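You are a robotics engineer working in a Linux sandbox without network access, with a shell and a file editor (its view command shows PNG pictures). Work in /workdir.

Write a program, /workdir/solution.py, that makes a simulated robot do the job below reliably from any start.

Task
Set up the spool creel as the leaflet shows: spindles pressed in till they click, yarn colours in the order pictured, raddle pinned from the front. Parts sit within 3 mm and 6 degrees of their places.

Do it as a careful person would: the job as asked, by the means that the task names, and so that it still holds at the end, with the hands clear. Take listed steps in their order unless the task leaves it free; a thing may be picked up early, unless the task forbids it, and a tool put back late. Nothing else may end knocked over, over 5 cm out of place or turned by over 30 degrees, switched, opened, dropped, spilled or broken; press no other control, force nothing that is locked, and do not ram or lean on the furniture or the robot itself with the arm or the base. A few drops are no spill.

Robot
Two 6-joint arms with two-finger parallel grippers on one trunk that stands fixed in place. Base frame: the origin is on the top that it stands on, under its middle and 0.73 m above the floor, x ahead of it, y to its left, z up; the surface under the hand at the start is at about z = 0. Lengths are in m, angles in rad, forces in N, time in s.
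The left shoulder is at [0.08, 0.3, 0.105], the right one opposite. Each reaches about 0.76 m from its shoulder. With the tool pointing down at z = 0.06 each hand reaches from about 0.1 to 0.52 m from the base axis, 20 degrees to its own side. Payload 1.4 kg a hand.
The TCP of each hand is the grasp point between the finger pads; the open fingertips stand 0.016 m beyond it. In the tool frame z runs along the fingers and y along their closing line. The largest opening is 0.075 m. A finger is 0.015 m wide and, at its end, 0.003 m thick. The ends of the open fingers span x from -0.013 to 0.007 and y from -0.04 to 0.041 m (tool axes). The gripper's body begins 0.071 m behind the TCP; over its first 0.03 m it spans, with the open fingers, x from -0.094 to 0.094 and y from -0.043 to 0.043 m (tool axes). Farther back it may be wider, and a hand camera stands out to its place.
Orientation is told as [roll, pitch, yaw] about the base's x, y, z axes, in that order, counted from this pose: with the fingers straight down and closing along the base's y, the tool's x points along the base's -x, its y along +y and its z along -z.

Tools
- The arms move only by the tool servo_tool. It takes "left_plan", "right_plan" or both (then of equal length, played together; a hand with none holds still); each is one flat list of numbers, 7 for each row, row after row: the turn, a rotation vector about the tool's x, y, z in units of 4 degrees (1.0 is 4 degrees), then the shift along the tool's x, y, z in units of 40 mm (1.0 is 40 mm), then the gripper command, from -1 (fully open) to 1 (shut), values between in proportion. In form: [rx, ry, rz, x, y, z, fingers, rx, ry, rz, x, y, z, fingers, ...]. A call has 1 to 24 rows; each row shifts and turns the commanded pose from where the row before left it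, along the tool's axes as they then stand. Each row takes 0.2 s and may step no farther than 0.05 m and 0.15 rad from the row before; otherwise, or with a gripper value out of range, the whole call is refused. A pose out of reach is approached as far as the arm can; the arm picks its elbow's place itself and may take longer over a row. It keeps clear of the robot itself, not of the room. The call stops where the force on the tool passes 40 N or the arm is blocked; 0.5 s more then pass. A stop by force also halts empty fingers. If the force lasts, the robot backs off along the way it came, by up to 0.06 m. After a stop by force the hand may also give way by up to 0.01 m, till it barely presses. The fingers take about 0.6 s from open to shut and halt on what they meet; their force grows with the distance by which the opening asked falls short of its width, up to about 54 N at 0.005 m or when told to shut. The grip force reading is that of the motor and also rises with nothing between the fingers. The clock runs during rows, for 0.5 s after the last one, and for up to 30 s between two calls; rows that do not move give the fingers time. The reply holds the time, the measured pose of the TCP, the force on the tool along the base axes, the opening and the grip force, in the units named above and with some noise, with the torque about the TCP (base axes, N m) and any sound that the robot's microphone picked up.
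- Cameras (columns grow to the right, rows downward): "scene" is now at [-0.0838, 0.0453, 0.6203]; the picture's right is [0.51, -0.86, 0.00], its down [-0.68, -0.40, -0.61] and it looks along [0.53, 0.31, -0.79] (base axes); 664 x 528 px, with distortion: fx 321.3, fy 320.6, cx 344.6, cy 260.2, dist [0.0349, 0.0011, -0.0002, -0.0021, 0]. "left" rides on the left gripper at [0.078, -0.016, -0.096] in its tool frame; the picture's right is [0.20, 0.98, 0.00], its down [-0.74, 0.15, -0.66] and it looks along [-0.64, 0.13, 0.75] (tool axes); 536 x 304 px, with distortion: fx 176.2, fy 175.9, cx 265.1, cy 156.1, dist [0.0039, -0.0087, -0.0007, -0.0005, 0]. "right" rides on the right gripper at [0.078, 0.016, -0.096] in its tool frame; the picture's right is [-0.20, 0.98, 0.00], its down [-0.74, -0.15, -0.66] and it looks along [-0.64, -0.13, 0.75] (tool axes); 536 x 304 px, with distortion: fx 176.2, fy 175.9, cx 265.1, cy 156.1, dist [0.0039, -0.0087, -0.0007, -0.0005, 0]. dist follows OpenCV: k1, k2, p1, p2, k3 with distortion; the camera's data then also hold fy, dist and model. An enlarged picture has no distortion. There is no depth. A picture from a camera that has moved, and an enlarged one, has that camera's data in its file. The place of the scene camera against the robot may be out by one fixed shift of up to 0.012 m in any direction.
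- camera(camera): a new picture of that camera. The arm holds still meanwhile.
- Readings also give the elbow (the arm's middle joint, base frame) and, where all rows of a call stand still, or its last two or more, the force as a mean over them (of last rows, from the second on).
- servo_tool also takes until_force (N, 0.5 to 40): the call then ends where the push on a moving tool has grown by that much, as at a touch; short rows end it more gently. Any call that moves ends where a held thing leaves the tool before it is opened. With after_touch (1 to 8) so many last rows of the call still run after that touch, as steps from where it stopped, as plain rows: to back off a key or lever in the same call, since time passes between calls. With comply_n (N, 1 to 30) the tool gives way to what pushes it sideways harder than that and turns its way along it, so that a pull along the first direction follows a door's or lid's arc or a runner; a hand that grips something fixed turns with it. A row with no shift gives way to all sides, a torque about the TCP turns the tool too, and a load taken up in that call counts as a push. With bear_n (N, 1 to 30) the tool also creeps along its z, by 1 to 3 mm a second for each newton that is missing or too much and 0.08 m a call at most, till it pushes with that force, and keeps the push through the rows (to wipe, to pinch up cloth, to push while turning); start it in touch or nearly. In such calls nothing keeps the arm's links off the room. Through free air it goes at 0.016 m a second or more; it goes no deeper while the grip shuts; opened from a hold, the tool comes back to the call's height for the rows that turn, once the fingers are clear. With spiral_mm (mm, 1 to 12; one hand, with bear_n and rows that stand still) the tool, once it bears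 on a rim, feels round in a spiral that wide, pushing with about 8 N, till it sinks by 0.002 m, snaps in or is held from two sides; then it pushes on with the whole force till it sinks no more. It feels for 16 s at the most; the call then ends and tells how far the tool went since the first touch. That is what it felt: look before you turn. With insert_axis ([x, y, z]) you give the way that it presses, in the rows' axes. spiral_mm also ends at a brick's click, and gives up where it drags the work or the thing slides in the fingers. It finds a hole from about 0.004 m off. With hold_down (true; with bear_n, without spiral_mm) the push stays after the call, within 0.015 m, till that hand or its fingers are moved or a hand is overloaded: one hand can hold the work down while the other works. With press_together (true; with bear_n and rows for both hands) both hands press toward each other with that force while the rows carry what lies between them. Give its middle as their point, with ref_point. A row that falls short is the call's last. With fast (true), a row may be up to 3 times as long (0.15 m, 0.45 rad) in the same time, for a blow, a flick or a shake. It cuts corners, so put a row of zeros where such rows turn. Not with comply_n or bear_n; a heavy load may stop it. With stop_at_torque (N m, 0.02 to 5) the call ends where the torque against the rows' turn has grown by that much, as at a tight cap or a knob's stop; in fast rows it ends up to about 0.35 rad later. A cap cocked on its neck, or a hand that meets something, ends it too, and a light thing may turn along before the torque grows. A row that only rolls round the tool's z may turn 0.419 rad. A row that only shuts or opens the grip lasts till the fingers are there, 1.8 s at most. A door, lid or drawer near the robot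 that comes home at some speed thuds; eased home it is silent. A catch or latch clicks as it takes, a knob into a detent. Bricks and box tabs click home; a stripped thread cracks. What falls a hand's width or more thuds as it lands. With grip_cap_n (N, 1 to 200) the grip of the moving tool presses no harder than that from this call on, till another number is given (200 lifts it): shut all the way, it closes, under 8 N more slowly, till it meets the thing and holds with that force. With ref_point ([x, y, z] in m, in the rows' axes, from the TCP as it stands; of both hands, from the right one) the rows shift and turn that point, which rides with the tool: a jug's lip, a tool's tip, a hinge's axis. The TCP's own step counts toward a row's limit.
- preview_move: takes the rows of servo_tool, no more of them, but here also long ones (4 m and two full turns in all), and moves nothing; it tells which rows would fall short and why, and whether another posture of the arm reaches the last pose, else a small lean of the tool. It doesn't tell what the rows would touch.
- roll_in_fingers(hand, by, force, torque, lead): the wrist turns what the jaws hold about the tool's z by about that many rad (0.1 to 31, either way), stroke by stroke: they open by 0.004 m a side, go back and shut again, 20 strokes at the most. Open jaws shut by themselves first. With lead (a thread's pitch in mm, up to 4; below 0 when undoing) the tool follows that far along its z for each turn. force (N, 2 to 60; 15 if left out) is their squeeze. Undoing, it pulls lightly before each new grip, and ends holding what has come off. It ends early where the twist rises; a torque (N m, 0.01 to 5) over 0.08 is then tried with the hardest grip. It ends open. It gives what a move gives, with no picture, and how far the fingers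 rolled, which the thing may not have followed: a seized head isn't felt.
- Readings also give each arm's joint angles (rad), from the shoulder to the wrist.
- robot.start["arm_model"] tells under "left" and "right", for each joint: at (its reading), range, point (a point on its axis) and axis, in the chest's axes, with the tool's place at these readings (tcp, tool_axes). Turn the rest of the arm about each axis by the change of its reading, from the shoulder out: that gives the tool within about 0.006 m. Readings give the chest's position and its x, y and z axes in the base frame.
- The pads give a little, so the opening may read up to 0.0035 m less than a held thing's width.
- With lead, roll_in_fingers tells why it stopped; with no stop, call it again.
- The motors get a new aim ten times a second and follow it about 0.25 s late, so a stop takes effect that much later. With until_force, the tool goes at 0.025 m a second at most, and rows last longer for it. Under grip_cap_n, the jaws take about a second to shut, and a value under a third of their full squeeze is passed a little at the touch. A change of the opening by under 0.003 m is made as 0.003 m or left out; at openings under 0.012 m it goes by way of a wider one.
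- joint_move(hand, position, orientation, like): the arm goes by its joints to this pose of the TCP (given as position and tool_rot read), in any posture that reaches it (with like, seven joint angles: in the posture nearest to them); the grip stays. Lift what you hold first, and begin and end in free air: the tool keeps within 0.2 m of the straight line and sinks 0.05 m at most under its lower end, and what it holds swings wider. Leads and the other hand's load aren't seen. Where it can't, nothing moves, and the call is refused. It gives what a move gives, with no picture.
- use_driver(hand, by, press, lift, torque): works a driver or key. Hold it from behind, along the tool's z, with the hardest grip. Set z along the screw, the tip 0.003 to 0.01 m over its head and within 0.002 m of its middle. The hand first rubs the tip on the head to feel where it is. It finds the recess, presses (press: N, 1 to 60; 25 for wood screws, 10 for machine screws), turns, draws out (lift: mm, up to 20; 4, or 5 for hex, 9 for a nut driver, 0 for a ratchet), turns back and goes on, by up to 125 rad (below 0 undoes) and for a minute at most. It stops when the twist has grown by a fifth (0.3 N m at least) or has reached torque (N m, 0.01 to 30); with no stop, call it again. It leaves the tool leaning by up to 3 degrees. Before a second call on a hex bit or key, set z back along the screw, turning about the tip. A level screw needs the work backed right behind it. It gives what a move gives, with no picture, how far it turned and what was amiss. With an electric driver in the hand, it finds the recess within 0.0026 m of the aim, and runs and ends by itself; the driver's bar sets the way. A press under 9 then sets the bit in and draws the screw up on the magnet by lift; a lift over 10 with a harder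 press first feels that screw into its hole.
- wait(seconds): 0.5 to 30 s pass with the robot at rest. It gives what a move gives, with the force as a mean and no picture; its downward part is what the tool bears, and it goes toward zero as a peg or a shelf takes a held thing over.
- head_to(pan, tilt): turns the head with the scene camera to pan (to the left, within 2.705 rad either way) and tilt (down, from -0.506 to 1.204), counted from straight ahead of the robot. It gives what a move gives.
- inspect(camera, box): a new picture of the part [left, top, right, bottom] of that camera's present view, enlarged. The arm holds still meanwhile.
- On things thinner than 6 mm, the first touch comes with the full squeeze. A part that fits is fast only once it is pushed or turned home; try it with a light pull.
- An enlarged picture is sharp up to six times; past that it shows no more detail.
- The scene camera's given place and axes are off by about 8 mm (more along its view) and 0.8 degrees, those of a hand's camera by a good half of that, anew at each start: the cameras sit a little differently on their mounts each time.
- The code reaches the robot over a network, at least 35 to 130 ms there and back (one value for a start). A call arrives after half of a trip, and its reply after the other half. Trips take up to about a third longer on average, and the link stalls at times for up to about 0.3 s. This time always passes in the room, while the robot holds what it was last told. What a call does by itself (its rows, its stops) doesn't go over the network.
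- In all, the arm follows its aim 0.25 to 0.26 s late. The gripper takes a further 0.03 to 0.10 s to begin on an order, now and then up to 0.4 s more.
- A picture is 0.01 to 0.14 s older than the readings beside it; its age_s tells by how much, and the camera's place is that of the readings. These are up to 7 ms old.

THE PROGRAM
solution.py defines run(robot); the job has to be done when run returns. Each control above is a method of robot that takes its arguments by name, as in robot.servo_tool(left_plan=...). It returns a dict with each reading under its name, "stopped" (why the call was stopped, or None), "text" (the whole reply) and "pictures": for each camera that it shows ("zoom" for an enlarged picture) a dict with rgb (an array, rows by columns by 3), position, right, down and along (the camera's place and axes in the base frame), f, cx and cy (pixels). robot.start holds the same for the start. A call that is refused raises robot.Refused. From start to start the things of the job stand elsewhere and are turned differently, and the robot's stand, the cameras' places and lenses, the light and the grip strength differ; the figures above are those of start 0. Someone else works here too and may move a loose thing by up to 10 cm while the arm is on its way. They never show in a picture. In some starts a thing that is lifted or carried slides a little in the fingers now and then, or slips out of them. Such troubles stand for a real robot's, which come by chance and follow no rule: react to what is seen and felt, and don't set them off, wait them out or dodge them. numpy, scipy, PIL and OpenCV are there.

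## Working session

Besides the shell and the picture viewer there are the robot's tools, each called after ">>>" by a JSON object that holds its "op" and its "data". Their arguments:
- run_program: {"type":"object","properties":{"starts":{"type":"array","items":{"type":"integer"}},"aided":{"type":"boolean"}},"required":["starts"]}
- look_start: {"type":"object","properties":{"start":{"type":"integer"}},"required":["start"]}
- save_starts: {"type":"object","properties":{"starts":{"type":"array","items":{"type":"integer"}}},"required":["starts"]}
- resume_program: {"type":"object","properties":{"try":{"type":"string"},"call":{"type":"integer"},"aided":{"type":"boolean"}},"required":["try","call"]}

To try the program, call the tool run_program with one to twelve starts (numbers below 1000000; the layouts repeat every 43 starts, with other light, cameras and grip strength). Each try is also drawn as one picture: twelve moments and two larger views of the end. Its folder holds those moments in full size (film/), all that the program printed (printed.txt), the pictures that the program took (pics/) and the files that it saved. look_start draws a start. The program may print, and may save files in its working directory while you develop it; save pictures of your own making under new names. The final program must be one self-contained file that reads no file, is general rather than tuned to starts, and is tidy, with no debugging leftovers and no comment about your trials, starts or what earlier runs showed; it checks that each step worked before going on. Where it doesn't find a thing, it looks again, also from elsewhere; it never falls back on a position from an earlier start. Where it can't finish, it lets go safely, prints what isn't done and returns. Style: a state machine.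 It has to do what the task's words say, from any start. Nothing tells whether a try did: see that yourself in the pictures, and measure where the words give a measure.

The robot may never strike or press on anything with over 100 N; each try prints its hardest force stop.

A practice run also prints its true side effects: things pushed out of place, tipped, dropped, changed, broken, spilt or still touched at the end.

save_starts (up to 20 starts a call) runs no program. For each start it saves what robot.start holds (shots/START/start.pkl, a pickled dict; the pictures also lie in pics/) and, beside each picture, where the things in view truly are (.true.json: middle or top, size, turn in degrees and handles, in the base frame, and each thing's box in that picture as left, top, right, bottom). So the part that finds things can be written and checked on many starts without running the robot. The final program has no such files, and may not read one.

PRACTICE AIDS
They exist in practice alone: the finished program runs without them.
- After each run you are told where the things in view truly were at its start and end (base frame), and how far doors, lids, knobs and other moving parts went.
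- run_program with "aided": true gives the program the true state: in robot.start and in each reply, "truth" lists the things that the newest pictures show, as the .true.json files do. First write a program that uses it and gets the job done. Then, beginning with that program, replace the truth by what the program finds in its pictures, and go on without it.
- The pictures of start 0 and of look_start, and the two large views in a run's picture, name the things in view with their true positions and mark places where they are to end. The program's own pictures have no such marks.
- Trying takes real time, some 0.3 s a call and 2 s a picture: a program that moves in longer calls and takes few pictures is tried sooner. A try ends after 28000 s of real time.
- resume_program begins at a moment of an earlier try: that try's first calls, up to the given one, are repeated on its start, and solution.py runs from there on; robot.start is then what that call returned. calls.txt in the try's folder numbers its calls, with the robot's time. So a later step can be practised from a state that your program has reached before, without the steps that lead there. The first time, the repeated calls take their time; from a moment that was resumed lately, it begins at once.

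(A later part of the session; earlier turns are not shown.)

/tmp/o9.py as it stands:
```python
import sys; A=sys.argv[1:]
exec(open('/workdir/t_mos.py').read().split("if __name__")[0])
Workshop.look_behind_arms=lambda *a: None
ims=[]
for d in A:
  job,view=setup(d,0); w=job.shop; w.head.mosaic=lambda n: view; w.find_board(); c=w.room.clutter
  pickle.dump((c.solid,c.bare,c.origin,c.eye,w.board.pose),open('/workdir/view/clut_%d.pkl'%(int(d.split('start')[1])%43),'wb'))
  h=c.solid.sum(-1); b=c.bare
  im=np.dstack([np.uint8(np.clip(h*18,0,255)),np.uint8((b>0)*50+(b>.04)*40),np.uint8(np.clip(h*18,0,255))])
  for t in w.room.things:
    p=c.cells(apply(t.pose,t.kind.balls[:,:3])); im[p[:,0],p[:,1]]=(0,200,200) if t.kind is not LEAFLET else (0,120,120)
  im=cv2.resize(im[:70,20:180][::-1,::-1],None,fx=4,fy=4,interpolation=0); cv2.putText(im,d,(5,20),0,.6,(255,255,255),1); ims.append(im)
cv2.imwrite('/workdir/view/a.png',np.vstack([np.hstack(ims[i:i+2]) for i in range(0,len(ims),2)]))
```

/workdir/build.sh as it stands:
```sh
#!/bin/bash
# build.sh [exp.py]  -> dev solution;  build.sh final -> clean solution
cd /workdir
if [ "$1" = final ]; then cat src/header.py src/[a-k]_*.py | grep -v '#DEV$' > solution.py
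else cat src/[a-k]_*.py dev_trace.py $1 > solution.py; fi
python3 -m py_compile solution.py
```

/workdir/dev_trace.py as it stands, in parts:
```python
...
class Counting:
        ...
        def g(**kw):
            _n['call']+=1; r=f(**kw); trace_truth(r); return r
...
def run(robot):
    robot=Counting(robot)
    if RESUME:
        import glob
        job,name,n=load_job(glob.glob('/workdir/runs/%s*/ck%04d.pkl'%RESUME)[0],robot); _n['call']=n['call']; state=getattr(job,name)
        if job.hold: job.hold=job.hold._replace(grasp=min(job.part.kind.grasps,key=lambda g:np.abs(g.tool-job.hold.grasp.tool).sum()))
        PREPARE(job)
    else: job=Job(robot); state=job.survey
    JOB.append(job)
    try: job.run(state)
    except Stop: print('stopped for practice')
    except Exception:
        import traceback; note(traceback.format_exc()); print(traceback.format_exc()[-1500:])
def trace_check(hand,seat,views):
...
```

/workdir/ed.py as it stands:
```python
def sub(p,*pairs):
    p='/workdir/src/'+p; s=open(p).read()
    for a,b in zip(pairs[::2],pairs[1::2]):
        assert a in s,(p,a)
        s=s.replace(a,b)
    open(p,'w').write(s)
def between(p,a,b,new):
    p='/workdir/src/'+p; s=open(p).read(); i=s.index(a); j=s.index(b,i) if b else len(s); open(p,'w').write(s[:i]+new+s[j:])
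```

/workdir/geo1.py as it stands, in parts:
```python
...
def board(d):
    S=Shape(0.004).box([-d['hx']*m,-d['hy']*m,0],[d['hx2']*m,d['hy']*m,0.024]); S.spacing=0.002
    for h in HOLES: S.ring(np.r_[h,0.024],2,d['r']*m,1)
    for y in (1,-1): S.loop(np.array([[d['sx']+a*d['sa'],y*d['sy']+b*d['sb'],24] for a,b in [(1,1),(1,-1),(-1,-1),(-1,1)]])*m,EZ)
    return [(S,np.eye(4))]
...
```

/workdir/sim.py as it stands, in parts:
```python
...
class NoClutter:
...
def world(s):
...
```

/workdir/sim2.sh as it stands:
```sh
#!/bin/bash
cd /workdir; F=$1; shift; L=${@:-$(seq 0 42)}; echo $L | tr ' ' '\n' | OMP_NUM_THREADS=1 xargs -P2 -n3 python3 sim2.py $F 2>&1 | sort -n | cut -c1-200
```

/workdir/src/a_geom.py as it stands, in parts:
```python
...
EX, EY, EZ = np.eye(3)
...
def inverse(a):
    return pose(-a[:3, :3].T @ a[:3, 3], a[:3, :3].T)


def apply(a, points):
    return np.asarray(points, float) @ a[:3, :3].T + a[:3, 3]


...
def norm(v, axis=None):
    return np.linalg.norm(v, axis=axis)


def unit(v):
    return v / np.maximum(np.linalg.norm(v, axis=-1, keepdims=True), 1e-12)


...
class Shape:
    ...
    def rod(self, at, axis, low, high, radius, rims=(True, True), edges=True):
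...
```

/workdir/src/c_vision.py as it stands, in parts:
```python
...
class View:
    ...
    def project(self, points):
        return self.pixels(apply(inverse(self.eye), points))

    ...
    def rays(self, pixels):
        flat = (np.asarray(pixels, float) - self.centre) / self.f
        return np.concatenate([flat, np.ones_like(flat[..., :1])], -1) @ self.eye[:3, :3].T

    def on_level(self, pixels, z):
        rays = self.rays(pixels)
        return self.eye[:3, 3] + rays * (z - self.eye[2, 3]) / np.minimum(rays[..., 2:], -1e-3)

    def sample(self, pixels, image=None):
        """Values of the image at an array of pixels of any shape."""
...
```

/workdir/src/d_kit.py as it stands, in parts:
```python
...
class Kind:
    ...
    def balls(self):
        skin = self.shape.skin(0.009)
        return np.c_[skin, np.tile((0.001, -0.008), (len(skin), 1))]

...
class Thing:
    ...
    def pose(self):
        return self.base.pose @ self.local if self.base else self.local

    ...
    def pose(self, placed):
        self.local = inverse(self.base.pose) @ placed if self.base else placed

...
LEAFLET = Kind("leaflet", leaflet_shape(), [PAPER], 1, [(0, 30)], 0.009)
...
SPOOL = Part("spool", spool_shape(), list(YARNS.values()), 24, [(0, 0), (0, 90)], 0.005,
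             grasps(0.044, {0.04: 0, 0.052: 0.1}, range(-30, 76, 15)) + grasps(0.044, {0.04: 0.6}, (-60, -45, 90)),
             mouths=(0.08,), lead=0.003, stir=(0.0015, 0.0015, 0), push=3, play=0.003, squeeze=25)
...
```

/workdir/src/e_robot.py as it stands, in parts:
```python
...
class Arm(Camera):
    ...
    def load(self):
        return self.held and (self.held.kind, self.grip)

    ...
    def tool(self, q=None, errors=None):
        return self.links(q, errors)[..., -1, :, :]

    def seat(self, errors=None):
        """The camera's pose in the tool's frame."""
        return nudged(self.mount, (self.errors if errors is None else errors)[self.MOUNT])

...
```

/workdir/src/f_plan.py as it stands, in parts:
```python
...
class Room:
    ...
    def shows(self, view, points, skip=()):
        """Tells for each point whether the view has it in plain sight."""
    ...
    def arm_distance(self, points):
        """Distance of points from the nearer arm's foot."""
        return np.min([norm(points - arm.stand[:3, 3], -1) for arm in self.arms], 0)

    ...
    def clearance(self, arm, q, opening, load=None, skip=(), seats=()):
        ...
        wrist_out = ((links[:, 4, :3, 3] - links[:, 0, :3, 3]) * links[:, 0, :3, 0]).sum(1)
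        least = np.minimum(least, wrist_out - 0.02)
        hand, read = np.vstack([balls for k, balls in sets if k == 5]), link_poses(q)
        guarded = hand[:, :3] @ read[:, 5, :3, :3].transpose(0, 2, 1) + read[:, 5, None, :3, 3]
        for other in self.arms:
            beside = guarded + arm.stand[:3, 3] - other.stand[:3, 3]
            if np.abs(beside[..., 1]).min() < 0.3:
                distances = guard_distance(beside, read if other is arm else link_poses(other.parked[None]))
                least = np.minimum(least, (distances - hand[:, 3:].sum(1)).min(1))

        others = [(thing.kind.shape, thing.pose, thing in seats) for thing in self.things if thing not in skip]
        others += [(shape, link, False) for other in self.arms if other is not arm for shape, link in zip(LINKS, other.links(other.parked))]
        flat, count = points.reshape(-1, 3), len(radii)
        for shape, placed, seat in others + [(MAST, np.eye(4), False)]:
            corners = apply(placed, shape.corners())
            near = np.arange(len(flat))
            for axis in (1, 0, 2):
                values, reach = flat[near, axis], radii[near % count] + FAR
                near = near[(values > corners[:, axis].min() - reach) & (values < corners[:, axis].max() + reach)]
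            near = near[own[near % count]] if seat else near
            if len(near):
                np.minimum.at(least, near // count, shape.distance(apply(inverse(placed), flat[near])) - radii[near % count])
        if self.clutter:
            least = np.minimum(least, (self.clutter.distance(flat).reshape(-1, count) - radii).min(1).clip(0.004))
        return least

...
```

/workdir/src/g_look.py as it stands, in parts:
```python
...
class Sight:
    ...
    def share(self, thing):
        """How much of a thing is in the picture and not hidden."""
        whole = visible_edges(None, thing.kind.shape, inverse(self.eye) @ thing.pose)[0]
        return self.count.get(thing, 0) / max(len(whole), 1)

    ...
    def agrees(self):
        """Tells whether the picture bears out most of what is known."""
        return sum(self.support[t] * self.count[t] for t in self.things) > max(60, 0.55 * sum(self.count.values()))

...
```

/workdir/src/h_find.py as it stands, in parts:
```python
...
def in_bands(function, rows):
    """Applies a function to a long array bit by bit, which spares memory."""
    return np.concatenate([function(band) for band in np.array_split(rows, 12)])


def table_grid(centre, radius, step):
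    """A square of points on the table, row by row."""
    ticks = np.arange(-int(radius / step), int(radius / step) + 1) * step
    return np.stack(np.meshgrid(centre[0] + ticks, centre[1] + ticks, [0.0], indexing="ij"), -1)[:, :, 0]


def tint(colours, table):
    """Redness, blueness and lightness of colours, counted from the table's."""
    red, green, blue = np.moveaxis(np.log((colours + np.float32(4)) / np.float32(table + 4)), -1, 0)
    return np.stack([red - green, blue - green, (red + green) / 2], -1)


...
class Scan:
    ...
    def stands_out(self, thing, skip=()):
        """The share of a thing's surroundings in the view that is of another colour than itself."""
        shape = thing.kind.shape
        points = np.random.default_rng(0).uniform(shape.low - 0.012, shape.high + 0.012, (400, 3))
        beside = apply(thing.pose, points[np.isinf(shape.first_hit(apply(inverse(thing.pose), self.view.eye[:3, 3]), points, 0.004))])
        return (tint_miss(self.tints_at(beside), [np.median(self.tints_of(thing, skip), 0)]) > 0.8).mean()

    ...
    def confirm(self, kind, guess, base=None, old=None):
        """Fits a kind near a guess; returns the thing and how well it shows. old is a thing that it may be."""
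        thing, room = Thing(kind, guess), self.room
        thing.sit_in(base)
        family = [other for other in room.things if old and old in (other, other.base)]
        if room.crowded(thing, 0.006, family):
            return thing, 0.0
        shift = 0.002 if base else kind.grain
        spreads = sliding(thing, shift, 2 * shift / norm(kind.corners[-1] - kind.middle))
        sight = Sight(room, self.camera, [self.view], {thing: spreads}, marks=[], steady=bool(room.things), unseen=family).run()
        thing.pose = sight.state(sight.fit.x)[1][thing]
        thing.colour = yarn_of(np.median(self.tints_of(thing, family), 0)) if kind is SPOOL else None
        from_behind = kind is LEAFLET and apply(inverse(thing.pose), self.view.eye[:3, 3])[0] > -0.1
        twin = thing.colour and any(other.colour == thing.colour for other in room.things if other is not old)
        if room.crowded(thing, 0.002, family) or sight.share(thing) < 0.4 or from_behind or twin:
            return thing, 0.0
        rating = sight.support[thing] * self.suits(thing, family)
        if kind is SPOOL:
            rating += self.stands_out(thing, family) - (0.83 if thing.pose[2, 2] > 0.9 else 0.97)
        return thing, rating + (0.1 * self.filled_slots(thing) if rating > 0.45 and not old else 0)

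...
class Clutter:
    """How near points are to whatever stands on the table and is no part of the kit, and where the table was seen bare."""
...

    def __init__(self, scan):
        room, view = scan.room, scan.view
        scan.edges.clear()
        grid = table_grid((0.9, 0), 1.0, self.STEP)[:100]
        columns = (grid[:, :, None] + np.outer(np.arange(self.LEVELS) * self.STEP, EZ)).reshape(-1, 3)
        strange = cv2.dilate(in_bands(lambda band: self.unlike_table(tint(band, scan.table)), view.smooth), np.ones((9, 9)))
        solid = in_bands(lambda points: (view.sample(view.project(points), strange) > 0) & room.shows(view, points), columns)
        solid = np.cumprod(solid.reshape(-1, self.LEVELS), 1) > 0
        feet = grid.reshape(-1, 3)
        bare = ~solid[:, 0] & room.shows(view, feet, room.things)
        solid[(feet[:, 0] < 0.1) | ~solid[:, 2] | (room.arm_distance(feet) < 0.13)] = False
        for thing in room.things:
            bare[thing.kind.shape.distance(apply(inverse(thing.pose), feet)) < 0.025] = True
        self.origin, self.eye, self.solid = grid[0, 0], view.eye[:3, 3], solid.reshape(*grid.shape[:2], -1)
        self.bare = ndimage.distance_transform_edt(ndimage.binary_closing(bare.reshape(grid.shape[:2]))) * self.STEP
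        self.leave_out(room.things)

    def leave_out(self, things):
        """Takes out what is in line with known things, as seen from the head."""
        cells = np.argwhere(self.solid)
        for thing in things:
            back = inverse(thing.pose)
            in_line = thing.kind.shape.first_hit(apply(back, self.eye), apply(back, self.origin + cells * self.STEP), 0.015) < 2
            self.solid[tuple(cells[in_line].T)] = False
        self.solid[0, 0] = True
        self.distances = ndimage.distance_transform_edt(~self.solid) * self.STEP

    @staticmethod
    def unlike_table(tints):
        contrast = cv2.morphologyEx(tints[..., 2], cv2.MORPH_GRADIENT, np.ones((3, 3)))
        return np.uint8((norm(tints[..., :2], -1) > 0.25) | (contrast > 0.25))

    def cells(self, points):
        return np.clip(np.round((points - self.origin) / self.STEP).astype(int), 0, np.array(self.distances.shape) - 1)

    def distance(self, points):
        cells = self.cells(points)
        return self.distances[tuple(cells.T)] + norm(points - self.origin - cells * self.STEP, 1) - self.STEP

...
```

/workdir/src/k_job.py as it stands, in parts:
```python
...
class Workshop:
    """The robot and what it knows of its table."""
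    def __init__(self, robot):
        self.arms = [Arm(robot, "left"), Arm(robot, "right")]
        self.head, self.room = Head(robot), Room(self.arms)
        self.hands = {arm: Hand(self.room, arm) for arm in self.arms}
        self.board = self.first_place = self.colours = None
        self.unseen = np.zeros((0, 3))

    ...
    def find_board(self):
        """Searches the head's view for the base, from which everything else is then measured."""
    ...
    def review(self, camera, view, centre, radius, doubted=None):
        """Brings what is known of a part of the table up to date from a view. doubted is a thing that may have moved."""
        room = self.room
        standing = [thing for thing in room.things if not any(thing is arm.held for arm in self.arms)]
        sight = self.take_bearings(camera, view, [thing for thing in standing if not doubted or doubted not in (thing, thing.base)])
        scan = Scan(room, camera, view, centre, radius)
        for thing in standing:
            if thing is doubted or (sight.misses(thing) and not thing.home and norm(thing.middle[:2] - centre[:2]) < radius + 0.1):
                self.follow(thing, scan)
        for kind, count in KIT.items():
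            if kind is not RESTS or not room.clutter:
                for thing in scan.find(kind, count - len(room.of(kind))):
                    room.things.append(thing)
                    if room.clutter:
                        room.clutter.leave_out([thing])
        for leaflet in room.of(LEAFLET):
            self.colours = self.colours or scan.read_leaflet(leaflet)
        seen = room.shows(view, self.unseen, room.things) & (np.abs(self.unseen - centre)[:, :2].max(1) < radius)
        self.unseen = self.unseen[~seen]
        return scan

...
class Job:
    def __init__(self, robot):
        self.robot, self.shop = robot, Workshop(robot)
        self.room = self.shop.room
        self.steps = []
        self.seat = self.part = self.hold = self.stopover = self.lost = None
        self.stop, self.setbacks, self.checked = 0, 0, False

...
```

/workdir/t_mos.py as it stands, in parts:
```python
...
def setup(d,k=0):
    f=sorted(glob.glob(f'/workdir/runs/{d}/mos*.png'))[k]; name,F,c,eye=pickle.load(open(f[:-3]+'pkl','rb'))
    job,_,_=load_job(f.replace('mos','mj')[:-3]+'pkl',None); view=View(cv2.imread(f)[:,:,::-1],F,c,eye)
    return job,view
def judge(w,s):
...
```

View /workdir/view/a.png

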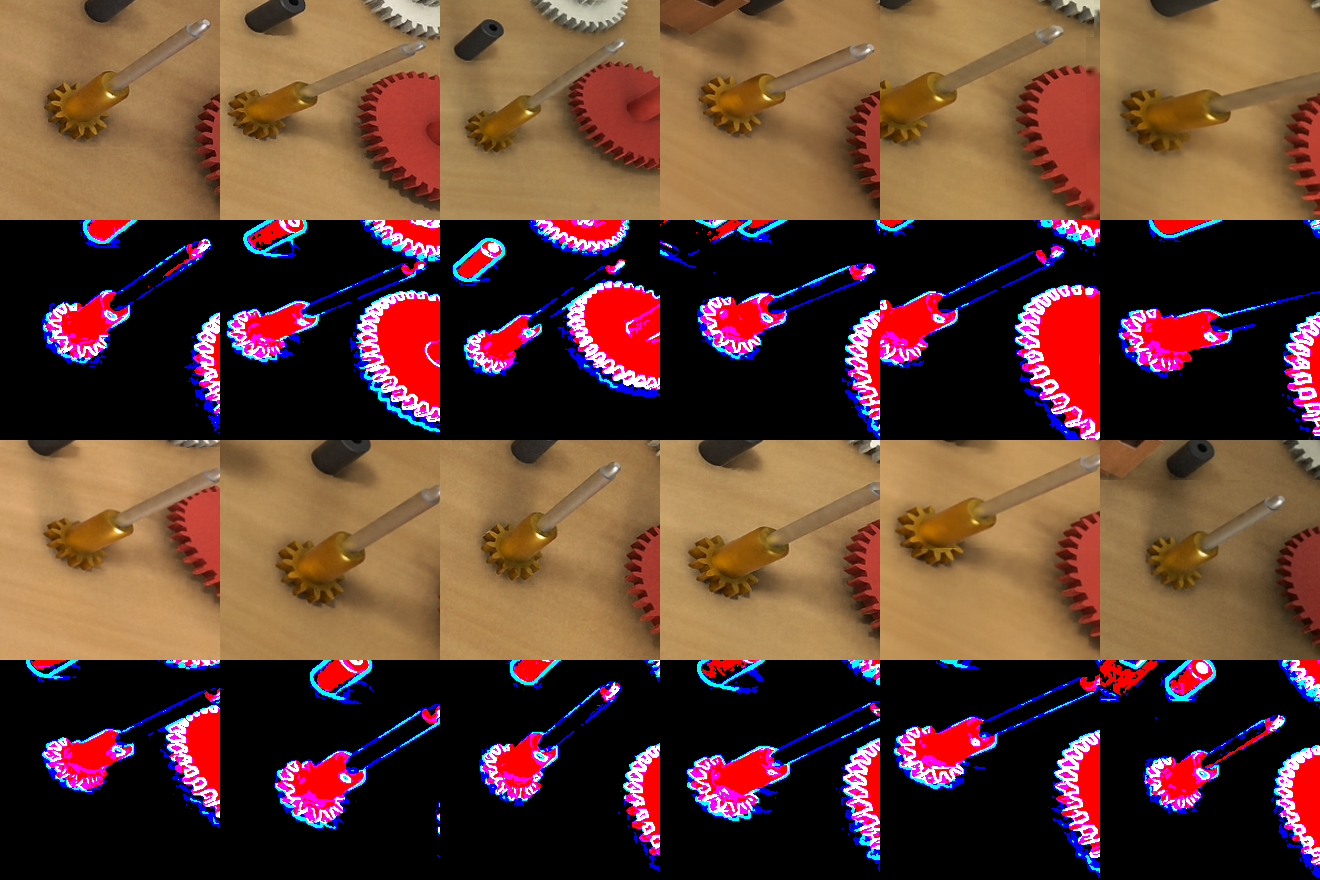

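```bash
cd /workdir; cat > /tmp/e1.py <<'E'
from ed import *
sub('h_find.py','''        strange = cv2.dilate(in_bands(lambda band: self.unlike_table(tint(band, scan.table)), view.smooth), np.ones((9, 9)))
        solid = in_bands(lambda points: (view.sample(view.project(points), strange) > 0) & room.shows(view, points), columns)
        solid = np.cumprod(solid.reshape(-1, self.LEVELS), 1) > 0
''','''        strange = in_bands(lambda band: self.unlike_table(tint(band, scan.table)), view.smooth)
        strange = np.maximum(cv2.dilate(strange, np.ones((9, 9))), cv2.dilate(strange.clip(0, 1), np.ones((17, 17))))
        signs = in_bands(lambda points: view.sample(view.project(points), strange) * room.shows(view, points), columns)
        solid = np.cumprod(signs.reshape(-1, self.LEVELS) > (np.arange(self.LEVELS) < 4), 1) > 0
''','''    def unlike_table(tints):
        contrast = cv2.morphologyEx(tints[..., 2], cv2.MORPH_GRADIENT, np.ones((3, 3)))
        return np.uint8((norm(tints[..., :2], -1) > 0.25) | (contrast > 0.25))
''','''    def unlike_table(tints):
        """2 where something plainly isn't the table, 1 at faint edges, which are all that shows of a bare metal rod."""
        contrast = cv2.morphologyEx(tints, cv2.MORPH_GRADIENT, np.ones((3, 3))).max(-1)
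        return np.uint8(np.where((norm(tints[..., :2], -1) > 0.25) | (contrast > 0.25), 2, contrast > 0.1))
''')
E
PYTHONPATH=. python3 /tmp/e1.py; ./build.sh >/dev/null; cat >> /tmp/o9.py <<'E'
E
sed -i 's|  h=c.solid.sum(-1); b=c.bare|  h=c.solid.sum(-1); b=c.bare; p=c.cells(apply(w.board.pose,np.array([(-0.06,-0.53,0)])))[0]; print(d,h[p[0]-4:p[0]+3,p[1]-3:p[1]+5].max(),(h>=10)[p[0]-4:p[0]+3,p[1]-3:p[1]+5].sum(),judge(w,int(d.split("start")[1])),flush=True)|' /tmp/o9.py; sed 's|view/a.png|view/b.png|' /tmp/o9.py > /tmp/o9b.py
python3 /tmp/o9.py 050_start36 050_start17 047_start78 050_start1 050_start2 050_start6 > /tmp/a.log & python3 /tmp/o9b.py 050_start15 050_start28 050_start39 050_start41 048_start8 046_start98; wait; cat /tmp/a.log; sed -n 30,75p sim.py | cut -c1-260
```

```text
050_start15 17 8  | missing 
050_start28 23 6  | missing raddle rests, orange spool, green spool
050_start39 23 7  | missing orange spool, green spool, post
050_start41 20 5  | missing raddle rests
048_start8 20 4 FALSE leaflet [588 371 125] | missing orange spool, leaflet
046_start98 24 6  | missing 
050_start36 24 5  | missing orange spool, green spool
050_start17 20 10 FALSE orange spool [174 360  34] | missing orange spool
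047_start78 18 10  | missing 
050_start1 24 8  | missing orange spool, green spool
050_start2 19 5  | missing 
050_start6 17 5 FALSE green spool [140 600  22] | missing raddle rests
    q=s.q; _real_press(s,goal,point,direction,most); s.play([q]*8); s.clicked=s.held.kind is SPINDLE
Arm.press=press
Camera.picture=lambda s,*a: View(np.zeros((4,4,3),np.uint8),s.f,s.centre,s.eye())
Camera.mosaic=Camera.picture
def srun(s):
    s.support=collections.defaultdict(lambda:1.0,{t:1.0 for t in s.things}); s.count=collections.defaultdict(lambda:100,{t:100 for t in s.things}); s.close_support=s.support; s.fit=type('F',(),{'x':np.zeros(s.used.sum())}); return s
Sight.run=srun; Sight.keep=lambda s: None; Sight.agrees=lambda s: True; Arm.fit_fingers=lambda s,v: True; Sight.share=lambda s,t:1
class NoClutter:
    def leave_out(c,t): pass
    def bare_round(c,p): return np.minimum(c.distance(p),np.minimum(0.75-p[:,0],0.7-norm(p[:,:2]-c.B[:2,3],1)))
    def distance(c,p): return np.minimum(norm(p-c.B[:3,3]-(0.03,-0.64,0.0),1),norm(p-c.B[:3,3]-(0.13,-0.64,0.0),1))-0.11
def lying(k,x,y,yaw): r=POST.rests[k]; return Thing(POST,pose((x,y,0),turn(EZ*yaw*DEG))@shifted(r,-apply(r,POST.middle)*(1,1,0)))
def world(s):
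    B,T=true_things(s); T.append(Thing(LEAFLET,LEAF.get(s,B@flat_pose(0.2,0)@LEAFLET.rests[0])))
    def spool(c,p): T.append(Thing(SPOOL,p)); T[-1].colour=c
    spool('purple',B@flat_pose(-.075,.32)); spool('pink',B@flat_pose(.015,.395))
    if s in(15,17,37): spool('orange',B@flat_pose(-.149,.243))
    T+={2:[lying(1,.331,.01,L2)],15:[lying(2,.318,-.083,94)],36:[lying(2,.141,.039,-54)],7:[Thing(POST,flat_pose(.166,.361,36*DEG))],32:[Thing(POST,flat_pose(*P32))]}.get(s,[])
    for t in T:
        for b in T:
            if any(k is t.kind and norm((b.pose@p)[:3,3]-t.pose[:3,3])<0.003 for k,p in b.kind.slots): t.sit_in(b)
    return B,T
LEAF={**pickle.load(open('/workdir/leaf0.pkl','rb')),**pickle.load(open('/workdir/leaf1.pkl','rb'))}; L2=25; P32=(.192,.37,176*DEG)
def find_board(w):
    B,T=world(S); w.room.things+=T; w.board=T[0]; w.first_place=T[0].middle; w.colours=['blue','orange','cream','green','yellow','red']; w.room.clutter=NoClutter(); w.room.clutter.B=B; return True
Scan.__init__=lambda *a: None; Scan.suits=lambda *a: 1; Workshop.find_board=find_board; Workshop.review=lambda *a: None
if __name__=='__main__':
  for S in [int(a) for a in sys.argv[1:] if a[0]!='-']:
    LOG.clear(); r=Robot(S); t0=time.time(); job=r.job=Job(r); out=io.StringIO()
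    with contextlib.redirect_stdout(out): job.run(job.survey)
    bad=[l for l in LOG if '!' in l or 'via' in l or float(l.split('/')[1])>6] if '-a' not in sys.argv else LOG
    print(S,'%.0fs'%(time.time()-t0),'sim%.0f'%(r.rows*.2),out.getvalue().splitlines()[-1][:60],' '.join(k+('x%d'%n if n>1 else '') for k,n in collections.Counter(bad).items()),flush=True)
```

View /workdir/view/a.png

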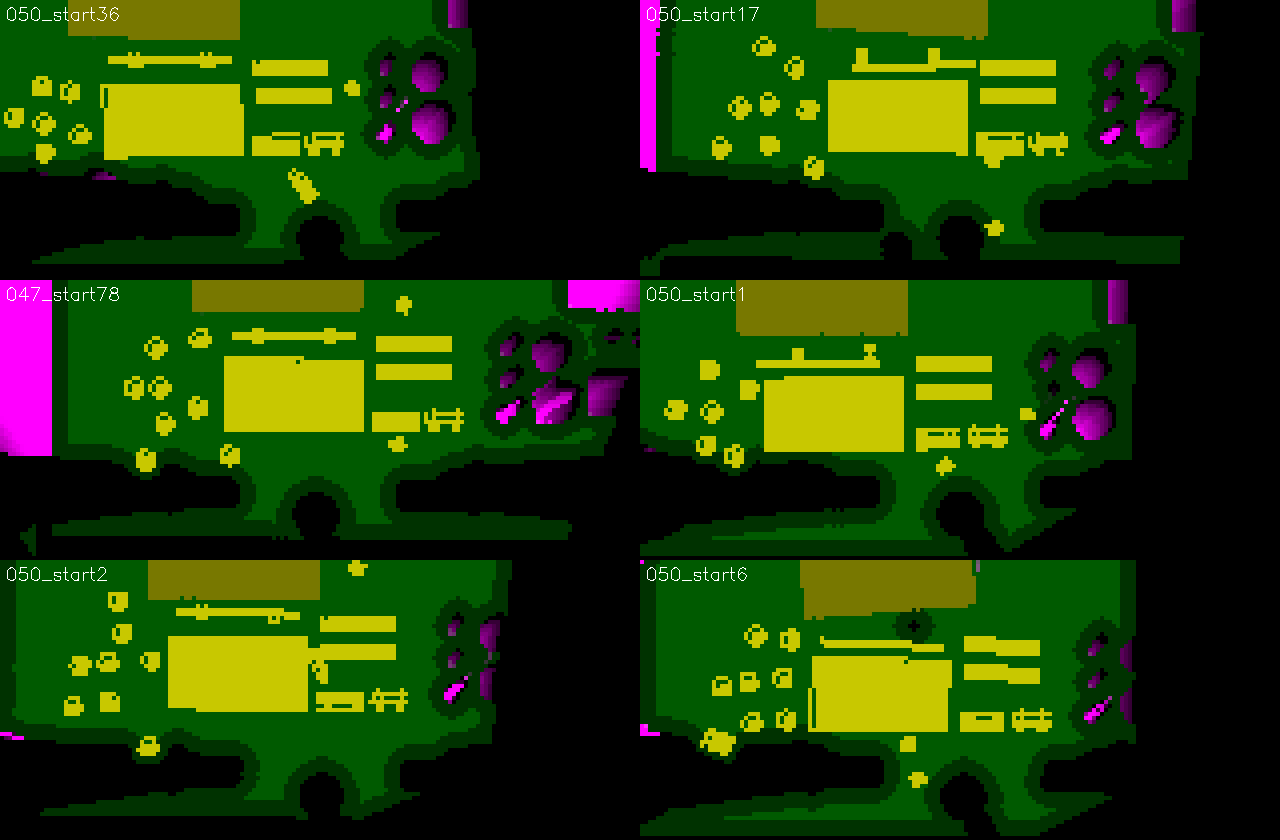

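```bash
cd /workdir; cat > /tmp/e1.py <<'E'
from ed import *
sub('f_plan.py','.min(1).clip(0.004))','.min(1))')
sub('h_find.py','''        if kind is SPOOL:
            rating += self.stands_out(thing, family) - (0.83 if thing.pose[2, 2] > 0.9 else 0.97)
''','''        if kind is SPOOL:
            rating += self.stands_out(thing, family) - 1 + (0.17 if thing.pose[2, 2] > 0.9 else 0.4 * (sight.share(thing) - 0.9))
''')
s=open('sim.py').read()
a=s.index('class NoClutter'); b=s.index('def lying')
s=s[:a]+'''import glob
def real_clutter(B):
    maps=[pickle.load(open(f,'rb')) for f in sorted(glob.glob('/workdir/view/clut_*.pkl'))]
    solid,bare,origin,eye,P=min(maps,key=lambda m: norm(m[4][:2,3]-B[:2,3]))
    c=Clutter.__new__(Clutter); solid=solid.copy(); g=origin+np.stack(np.meshgrid(np.arange(100),np.arange(solid.shape[1]),[0],indexing='ij'),-1)[:,:,0]*0.01
    solid[g[...,1]-P[1,3]>-0.47]=False
    c.origin,c.eye,c.solid=origin+(B[:3,3]-P[:3,3])*(1,1,0),eye,solid; c.leave_out([]); c.B=B
    c.bare_round=lambda p: np.minimum(c.distance(p),np.minimum(0.75-p[:,0],0.7-norm(p[:,:2]-B[:2,3],1)))
    return c
'''+s[b:]
s=s.replace("w.room.clutter=NoClutter(); w.room.clutter.B=B;","w.room.clutter=real_clutter(B);")
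open('sim.py','w').write(s)
E
PYTHONPATH=. python3 /tmp/e1.py; ./build.sh > /dev/null; rm view/clut_9.pkl; python3 /tmp/o9.py 048_start52 048_start56 | cut -c1-100; grep -n NoClutter *.py /tmp/w?.py; time ./sim2.sh -p
```

```text
048_start52 19 11  | missing 
048_start56 16 9  | missing raddle rests
0 6s OK 
1 10s OK 
2 14s OK push-out:r-90/2.9via Lpin:l-70/7.1
3 39s OK Lpin:l90/12.9via Lpin:r100/6.9 push-out:r-90/2.8via
4 6s OK 
5 102s FAIL !(free_part: NG left pin)x5
6 55s OK shift by orange:l45/6.1via35,20:20.0>4.3 push-out:l-90/3.0via Lpin:l-70/6.2 push-out:r-90/2.8via Rpin:r-80/6.9
7 6s OK 
8 8s OK 
9 9s OK Rpin:r-60/6.2
10 8s OK 
11 8s OK 
12 10s OK 
13 13s OK push-out:r-90/2.8via
14 5s OK 
15 40s FAIL push-out:r-90/2.8viax2 Rpin:l110/13.5via !(set_down: there is no place to put the pin down)x5 !(give_up: there is no place to put the pin down)
16 20s OK push-out:r-90/2.8viax2 Lpin:r-70/6.4
17 20s OK push-out:r-90/2.8viax2 Lpin:r-70/6.7
18 6s OK 
19 20s OK push-out:r-90/2.8viax2 Lpin:r-70/6.3
20 6s OK 
21 10s OK 
22 6s OK 
23 6s OK 
24 6s OK 
25 40s FAIL push-out:r-90/2.8viax2 Rpin:l110/13.5via !(set_down: there is no place to put the pin down)x5 !(give_up: there is no place to put the pin down)
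26 8s OK 
27 55s OK shift by orange:l45/6.1via35,20:20.0>4.3 push-out:l-90/3.0via Lpin:l-70/6.2 push-out:r-90/2.8via Rpin:r-80/6.9
28 6s OK 
29 6s OK 
30 6s OK 
31 8s OK 
32 6s OK 
33 21s OK push-out:r-90/2.8viax2 Lpin:r-70/6.3
34 10s OK 
35 37s FAIL push-out:r-90/2.8via Lpin:l-80/7.1 !(free_part: NG right pin)x5
36 6s OK 
37 21s OK push-out:r-90/2.8viax2 Lpin:r-70/6.4
38 20s OK push-out:r-90/2.8viax2 Lpin:r-70/6.1
39 5s OK 
40 9s OK Rpin:r100/7.2
41 14s OK push-out:r-90/2.9via Lpin:l-70/7.4
42 39s FAIL push-out:r-90/2.8via Lpin:l-80/7.1 !(free_part: NG right pin)x5
real	6m28.801s
user	12m31.276s
sys	0m1.041s
```

```bash
cd /workdir; cat > /tmp/e1.py <<'E'
from ed import *
between('h_find.py','''    def __init__(self, scan):
        room, view = scan.room, scan.view''','''        feet = grid.reshape(-1, 3)''','''    def __init__(self, scan):
        room, view = scan.room, scan.view
        grid = table_grid((0.9, 0), 1.0, self.STEP)[:100]
        columns = (grid[:, :, None] + np.outer(np.arange(self.LEVELS) * self.STEP, EZ)).reshape(-1, 3)
        signs = self.signs(scan, columns).reshape(-1, self.LEVELS)
        solid = np.cumprod(signs > (np.arange(self.LEVELS) < 4), 1) > 0
''')
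between('h_find.py','''    @staticmethod
    def unlike_table''','''    def cells(self''','''    def carve(self, scan):
        """Takes out what another view shows to be empty, unless something solid remains over it."""
        cells = np.argwhere(self.solid)
        self.solid[tuple(cells[self.signs(scan, self.origin + cells * self.STEP) == 0].T)] = False
        self.solid = np.maximum.accumulate(self.solid[..., ::-1], -1)[..., ::-1]
        self.leave_out([])

    @staticmethod
    def signs(scan, points):
        """What the view has at points: -1 hidden, 0 the table, 1 a faint edge, as of a bare metal rod, 2 plainly a thing."""
        def unlike_table(band):
            tints = tint(band, scan.table)
            contrast = cv2.morphologyEx(tints, cv2.MORPH_GRADIENT, np.ones((3, 3))).max(-1)
            return np.uint8(np.where((norm(tints[..., :2], -1) > 0.25) | (contrast > 0.25), 2, contrast > 0.1))

        view = scan.view
        scan.edges.clear()
        strange = in_bands(unlike_table, view.smooth)
        strange = np.maximum(cv2.dilate(strange, np.ones((9, 9))), cv2.dilate(strange.clip(0, 1), np.ones((17, 17))))
        return in_bands(lambda band: np.where(scan.room.shows(view, band), np.int8(view.sample(view.project(band), strange)), -1), points)

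''')
sub('k_job.py','''        seen = room.shows(view, self.unseen''','''        if room.clutter and camera is not self.head and sight.agrees():
            room.clutter.carve(scan)
        seen = room.shows(view, self.unseen''')
E
PYTHONPATH=. python3 /tmp/e1.py; ./build.sh >/dev/null; sed -n '/^class Clutter/,$p' src/h_find.py | head -32; cat > /tmp/o11.py <<'E'
import sys; A=sys.argv[1:]
exec(open('/workdir/t_mos.py').read().split("if __name__")[0])
Workshop.look_behind_arms=lambda *a: None
ims=[]
for d in A[1:]:
  job,view=setup(d,0); w=job.shop; w.head.mosaic=lambda n: view; w.find_board(); c=w.room.clutter; s=int(d.split('start')[1])
  def draw():
    h=c.solid.sum(-1); p=c.cells(apply(w.board.pose,np.array([(-0.06,-0.53,0)])))[0]; win=h[p[0]-4:p[0]+3,p[1]-3:p[1]+5]
    im=np.dstack([np.uint8(np.clip(h*10+40*(h>0),0,255)),np.uint8((h>=10)*160),np.uint8(np.clip(h*10,0,255))])
    for t in w.room.things:
      q=c.cells(apply(t.pose,t.kind.balls[:,:3])); im[q[:,0],q[:,1]]=(0,200,200) if t.kind is not LEAFLET else (0,120,120)
    im=np.pad(im,((20,20),(20,20),(0,0)))[p[0]+10:p[0]+45,p[1]+2:p[1]+37]
    im=cv2.resize(im[::-1,::-1],None,fx=6,fy=6,interpolation=0); cv2.putText(im,d[4:]+' %d'%win.max(),(5,15),0,.5,(255,255,255),1); return im
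  a=draw()
  for k in range(1,min(len(glob.glob(f'/workdir/runs/{d}/mos*.png')),5)):
    j,v=setup(d,k)
    cam=min(j.shop.arms+[j.shop.head],key=lambda a: norm(a.eye()[:3,3]-v.eye[:3,3]))
    if cam is j.shop.head or j.steps: continue
    w.arms[:]=j.shop.arms
    ahead=cam.seat()[:3,3]+0.3*unit(np.array([-0.4,-0.3*np.sign(cam.seat()[1,3]),1])); w.review(cam,v,apply(cam.tool(),ahead),0.2)
  print(d,judge(w,s),flush=True)
  pickle.dump((c.solid,c.bare,c.origin,c.eye,w.board.pose),open('/workdir/view/clut_%d.pkl'%(s%43),'wb'))
  ims.append(np.vstack([a,draw()]))
cv2.imwrite('/workdir/view/%s.png'%A[0],np.hstack(ims))
E
python3 /tmp/o11.py a 050_start36 050_start17 047_start78 050_start1 050_start2 050_start6 > /tmp/a.log & python3 /tmp/o11.py b 050_start15 050_start28 050_start39 050_start41 048_start8 048_start52; wait; cat /tmp/a.log; python3 -c "
import cv2,numpy as np
cv2.imwrite('view/a.png',np.vstack([cv2.imread('view/a.png'),cv2.imread('view/b.png')]))"
```

```text
class Clutter:
    """How near points are to whatever stands on the table and is no part of the kit, and where the table was seen bare."""

    STEP, LEVELS = 0.01, 24

    def __init__(self, scan):
        room, view = scan.room, scan.view
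        grid = table_grid((0.9, 0), 1.0, self.STEP)[:100]
        columns = (grid[:, :, None] + np.outer(np.arange(self.LEVELS) * self.STEP, EZ)).reshape(-1, 3)
        signs = self.signs(scan, columns).reshape(-1, self.LEVELS)
        solid = np.cumprod(signs > (np.arange(self.LEVELS) < 4), 1) > 0
        feet = grid.reshape(-1, 3)
        bare = ~solid[:, 0] & room.shows(view, feet, room.things)
        solid[(feet[:, 0] < 0.1) | ~solid[:, 2] | (room.arm_distance(feet) < 0.13)] = False
        for thing in room.things:
            bare[thing.kind.shape.distance(apply(inverse(thing.pose), feet)) < 0.025] = True
        self.origin, self.eye, self.solid = grid[0, 0], view.eye[:3, 3], solid.reshape(*grid.shape[:2], -1)
        self.bare = ndimage.distance_transform_edt(ndimage.binary_closing(bare.reshape(grid.shape[:2]))) * self.STEP
        self.leave_out(room.things)

    def leave_out(self, things):
        """Takes out what is in line with known things, as seen from the head."""
        cells = np.argwhere(self.solid)
        for thing in things:
            back = inverse(thing.pose)
            in_line = thing.kind.shape.first_hit(apply(back, self.eye), apply(back, self.origin + cells * self.STEP), 0.015) < 2
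            self.solid[tuple(cells[in_line].T)] = False
        self.solid[0, 0] = True
        self.distances = ndimage.distance_transform_edt(~self.solid) * self.STEP

    def carve(self, scan):
        """Takes out what another view shows to be empty, unless something solid remains over it."""
050_start15  | missing 
050_start28  | missing raddle rests, orange spool
050_start39 FALSE post [365 -97  15] | missing orange spool, post
050_start41  | missing raddle rests
048_start8 FALSE leaflet [588 371 125] | missing orange spool, leaflet
048_start52  | missing 
050_start36  | missing orange spool
050_start17 FALSE orange spool [174 360  34] | missing orange spool
047_start78  | missing 
050_start1  | missing 
050_start2  | missing 
050_start6 FALSE green spool [117 601  34] | missing raddle rests
```

View /workdir/view/a.png

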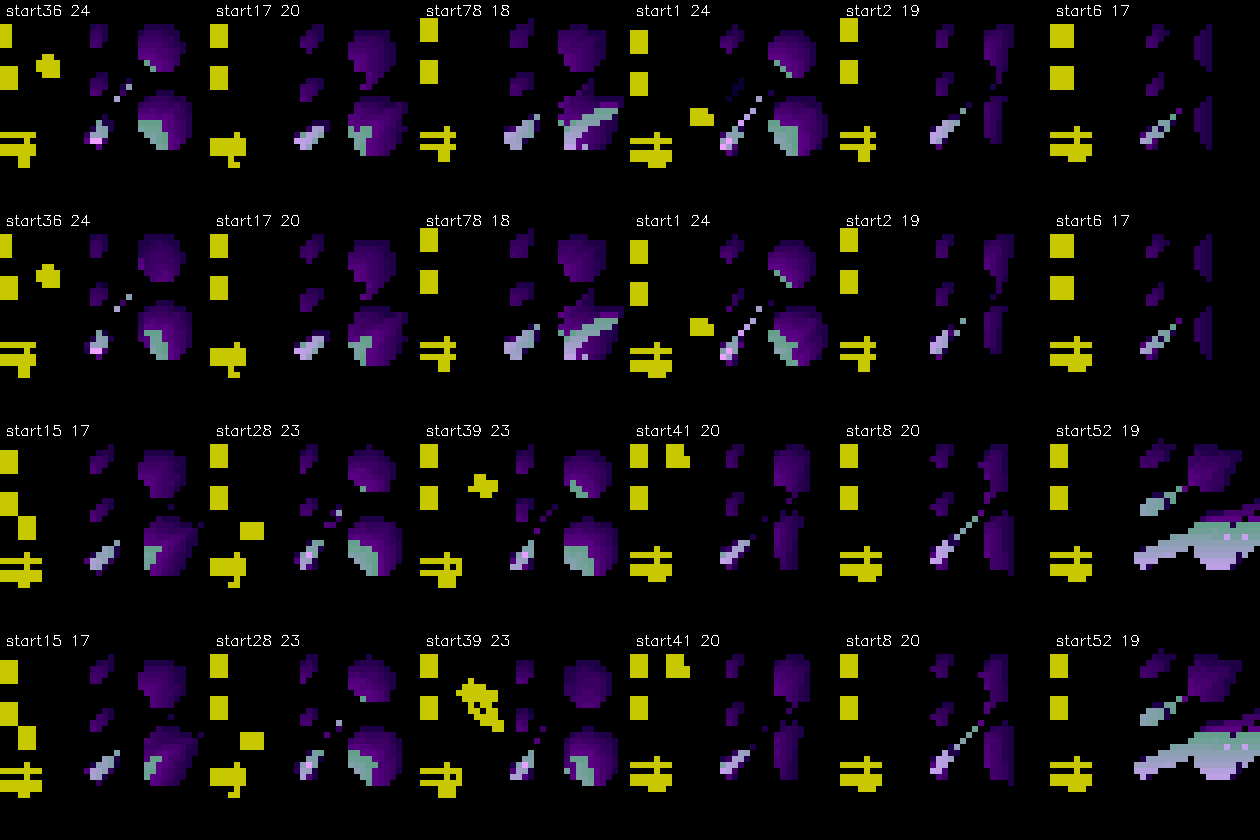

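```bash
cd /workdir; cat > /tmp/e1.py <<'E'
from ed import *
between('h_find.py','''    def carve(self, scan):''','''    def cells(self''','''    @staticmethod
    def unlike_table(tints):
        """2 where something plainly isn't the table, 1 at faint edges, which are all that shows of a bare metal rod."""
        contrast = cv2.morphologyEx(tints, cv2.MORPH_GRADIENT, np.ones((3, 3))).max(-1)
        return np.uint8(np.where((norm(tints[..., :2], -1) > 0.25) | (contrast > 0.25), 2, contrast > 0.1))

''')
sub('h_find.py','''        signs = self.signs(scan, columns).reshape(-1, self.LEVELS)
        solid = np.cumprod(signs > (np.arange(self.LEVELS) < 4), 1) > 0
''','''        strange = in_bands(lambda band: self.unlike_table(tint(band, scan.table)), view.smooth)
        strange = np.maximum(cv2.dilate(strange, np.ones((9, 9))), cv2.dilate(strange.clip(0, 1), np.ones((17, 17))))
        signs = in_bands(lambda points: view.sample(view.project(points), strange) * room.shows(view, points), columns)
        solid = np.cumprod(signs.reshape(-1, self.LEVELS) > (np.arange(self.LEVELS) < 4), 1) > 0
''','''        room, view = scan.room, scan.view
        grid = table_grid((0.9''','''        room, view = scan.room, scan.view
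        scan.edges.clear()
        grid = table_grid((0.9''')
sub('k_job.py','''        if room.clutter and camera is not self.head and sight.agrees():
            room.clutter.carve(scan)
''','')
E
PYTHONPATH=. python3 /tmp/e1.py; ./build.sh >/dev/null; cat > /tmp/o12.py <<'E'
import sys; A=[]
exec(open('/workdir/t_mos.py').read().split("if __name__")[0])
Workshop.look_behind_arms=lambda *a: None
for d,tip,foot in [('050_start36',(205,22),(78,112)),('047_start78',(620-440,42),(492-440,128))]:
  job,view=setup(d,0); w=job.shop; s=int(d.split('start')[1]); B,T=world(s%43)
  P=apply(B,(-0.06,-0.53,0.06)); o=view.project(P[None])[0].astype(int)-110
  w.head.mosaic=lambda n: view; w.find_board()
  F=view.on_level(np.array([o+foot]),0.006)[0]; r=view.rays(np.array(o+tip)); e=view.eye[:3,3]; t=((F-e)[:2]@r[:2])/(r[:2]@r[:2])
  print(d,apply(inverse(w.board.pose),F).round(3),apply(inverse(w.board.pose),e+t*r).round(3))
E
python3 /tmp/o12.py; grep -E "CHOOSE.*(pin|push)" runs/050_start15/out.txt | cut -c1-120; cat sim2.py | cut -c1-220; cat why.py | cut -c1-240
```

```text
050_start36 [-0.05 -0.53  0.01] [-0.04 -0.53  0.14]
047_start78 [-0.04 -0.53  0.01] [-0.04 -0.53  0.14]
[50 109s] CHOOSE spindle 1 left tilt 45 w8 at [ 0.  0. 58.] cost 1.2 
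[94 160s] CHOOSE spindle 3 left tilt 45 w8 at [ 0.  0. 58.] cost 1.2 
[148 213s] CHOOSE spindle 5 left tilt 45 w8 at [ 0.  0. 58.] cost 1.2 
[202 262s] CHOOSE spindle 2 left tilt 45 w8 at [ 0.  0. 58.] cost 1.3 
[247 306s] CHOOSE spindle 4 left tilt 60 w8 at [ 0.  0. 70.] cost 1.6 
[297 355s] CHOOSE spindle 6 left tilt 60 w8 at [ 0.  0. 70.] cost 1.6 
[832 1006s] CHOOSE push-out right tilt -100 w0 at [  5.   0. -11.] cost 2.9 via
[846 1026s] CHOOSE left pin left tilt -70 w16 at [ 9.  0. 52.] cost 6.1 
[918 1155s] CHOOSE push-out right tilt -90 w0 at [  7.   0. -10.] cost 2.8 via
[933 1173s] CHOOSE right pin left tilt 110 w16 at [ 0.  0. 48.] cost 13.1 via
[983 1255s] CHOOSE right pin left tilt 90 w16 at [-9.  0. 55.] cost 5.7 
"""planner only, from the posts on: python3 sim2.py S..."""
exec(open('/workdir/why.py').read())
PATIENCE=4
for s in [int(a) for a in sys.argv[1:] if a[0]!='-']:
    LOG.clear(); t0=time.time(); job=until(s,'left pin' if '-p' in sys.argv else 'left post'); out=io.StringIO()
    with contextlib.redirect_stdout(out): job.run(job.choose)
    bad=[l for l in LOG if '!' in l or 'via' in l or 'push' in l or float(l.split('/')[1])>6] if '-a' not in sys.argv else LOG
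    print(s,'%.0fs'%(time.time()-t0),'OK' if 'set up' in out.getvalue() else 'FAIL',' '.join(k+('x%d'%n if n>1 else '') for k,n in collections.Counter(bad).items()).replace('no grasp gets a part to the','NG'),flush=True)
__name__='x'; exec(open('/workdir/sim.py').read())
def until(s,name,state='plan'):
    """job at the first time it gets to that state for that seat; earlier seats are filled by fiat"""
    global S; S=s; r=Robot(s); job=r.job=Job(r); job.survey(); job.steps=seats_as_pictured(job.room,job.shop.colours)
    for a in job.room.arms: a.calibrated=True
    for seat in job.seats:
        if seat.name==name: job.seat=seat; return job
        p=min(filter(seat.takes,job.room.things),key=lambda p:norm(p.middle-seat.pose()[:3,3])-p.pose[2,2]); p.sit_in(job.shop.board); p.pose=seat.pose(); p.home=True
def culprit(room,arm,q,opening,load=None,skip=(),seats=()):
    q=np.atleast_2d(q); base=room.clearance(arm,q,opening,load,skip,seats).min()
    free=room.clearance(arm,q,opening,load,room.things,seats).min()
    if free<=base+1e-6: return 'table/self %.1f'%(base*1000)
    return '%s %.1f'%(min((t for t in room.things if t not in skip),key=lambda t:room.clearance(arm,q,opening,load,[u for u in room.things if u is not t],seats).min()).name,base*1000)
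def reasons(room,arm,part,grasp,place,picking):
    grip=inverse(grasp.tool); opening=grasp.width+(SLACK if picking else part.kind.release)
    tools=place.pose@part.kind.turns@inverse(grip); out=[]
    for tool in tools:
        q=arm.joints(np.array([tool@pose(-EZ*STANDOFF*s) for s in(0,.3,.6,1)]+[shifted(tool,place.way*s) for s in (0,.3,.6,1)]))
        if joint_room(q).min()<0.04:
            m=np.minimum(q-JOINT_LOW,JOINT_HIGH-q); out.append((-1+joint_room(q).min(),'far' if np.isnan(q).any() else 'j%d %.2f'%(m.min(0).argmin(),m.min()))); continue
        a=room.clearance(arm,q[:4],opening,skip=[part]).min(); b=room.clearance(arm,q[4:],grasp.width,(part.kind,grip),[part],place.seat).min()
        out.append((min(a,b),culprit(room,arm,q[:4],opening,skip=[part]) if a<b else 'laden '+culprit(room,arm,q[4:],grasp.width,(part.kind,grip),[part],place.seat)))
    return max(out)[1]
def table(job,keep=lambda g:True):
    seat,room=job.seat,job.room; parts=list(filter(seat.takes,room.things))[:2]
    print('parts',[(p.middle*1000).round() for p in parts],'seat',(seat.pose()[:3,3]*1000).round())
    for arm in room.arms:
        for g in filter(keep,seat.kind.grasps):
            R=[reasons(room,arm,parts[0],g,seat.place(seat.kind.stops[-1]),False)]+[reasons(room,arm,p,g,source_of(p,room),True) for p in parts]
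            if any(r!='far' for r in R): print(arm.name[0],describe(g),'|',' | '.join(R))
```

```bash
cd /workdir; cat > /tmp/e1.py <<'E'
from ed import *
sub('h_find.py','''        solid[(feet[:, 0] < 0.1) | ~solid[:, 2] | (room.arm_distance(feet) < 0.13)] = False
''','''        inside = ndimage.distance_transform_edt(solid[:, 0].reshape(grid.shape[:2])).reshape(-1, 1)
        solid &= np.arange(self.LEVELS) < self.STEEPEST * inside
        solid[(feet[:, 0] < 0.1) | ~solid[:, 2] | (room.arm_distance(feet) < 0.13)] = False
''','STEP, LEVELS = 0.01, 24','STEP, LEVELS, STEEPEST = 0.01, 24, 7.5')
E
PYTHONPATH=. python3 /tmp/e1.py; ./build.sh >/dev/null
python3 - <<'E'
s=open('/tmp/o11.py').read()
a=s.index('  for k in range(1,'); b=s.index('  print(d,judge')
s=s[:a]+s[b:]
s=s.replace("ims.append(np.vstack([a,draw()]))","ims.append(a); q=c.cells(apply(w.board.pose,np.array([(-0.045,-0.53,0)])))[0]; print('   tip',c.distance(apply(w.board.pose,np.array([(-0.045,-0.53,z) for z in (.06,.1,.12,.14)]))).round(3))")
open('/tmp/o11.py','w').write(s)
E
python3 /tmp/o11.py a 050_start36 050_start17 047_start78 050_start1 050_start2 050_start6 048_start56 > /tmp/a.log & python3 /tmp/o11.py b 050_start15 050_start28 050_start39 050_start41 048_start8 048_start52 046_start98; wait; cat /tmp/a.log; python3 -c "
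import cv2,numpy as np
cv2.imwrite('view/a.png',np.vstack([cv2.imread('view/a.png'),cv2.imread('view/b.png')]))"; ./sim2.sh -p 15 35
```

```text
050_start15  | missing 
   tip [-0.01 -0.01 -0.01 -0.01]
050_start28  | missing raddle rests, orange spool, green spool
   tip [-0.01 -0.01 -0.01 -0.01]
050_start39  | missing orange spool, green spool, post
   tip [-0.01 -0.01 -0.01 -0.01]
050_start41  | missing raddle rests
   tip [-0.01 -0.01 -0.01 -0.01]
048_start8 FALSE leaflet [588 371 125] | missing orange spool, leaflet
   tip [-0.01 -0.01 -0.01 -0.01]
048_start52  | missing 
   tip [-0.01 -0.01 -0.01 -0.01]
046_start98  | missing 
   tip [-0.01 -0.01 -0.01 -0.01]
050_start36  | missing orange spool, green spool
   tip [-0.01 -0.01 -0.01 -0.01]
050_start17 FALSE orange spool [174 360  34] | missing orange spool
   tip [-0.01 -0.01 -0.01 -0.01]
047_start78  | missing 
   tip [-0.01 -0.01 -0.01 -0.01]
050_start1  | missing orange spool, green spool
   tip [-0.01 -0.01 -0.01 -0.01]
050_start2  | missing 
   tip [-0.01 -0.01 -0.01 -0.01]
050_start6 FALSE green spool [140 600  22] | missing raddle rests
   tip [-0.01 -0.01 -0.01 -0.01]
048_start56  | missing raddle rests
   tip [-0. -0. -0. -0.]
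15 48s FAIL push-out:r-90/2.8viax2 Rpin:l110/13.5via !(set_down: there is no place to put the pin down)x5 !(give_up: there is no place to put the pin down)
35 44s FAIL push-out:r-90/2.8via Lpin:l-80/7.1 !(free_part: NG right pin)x5
```

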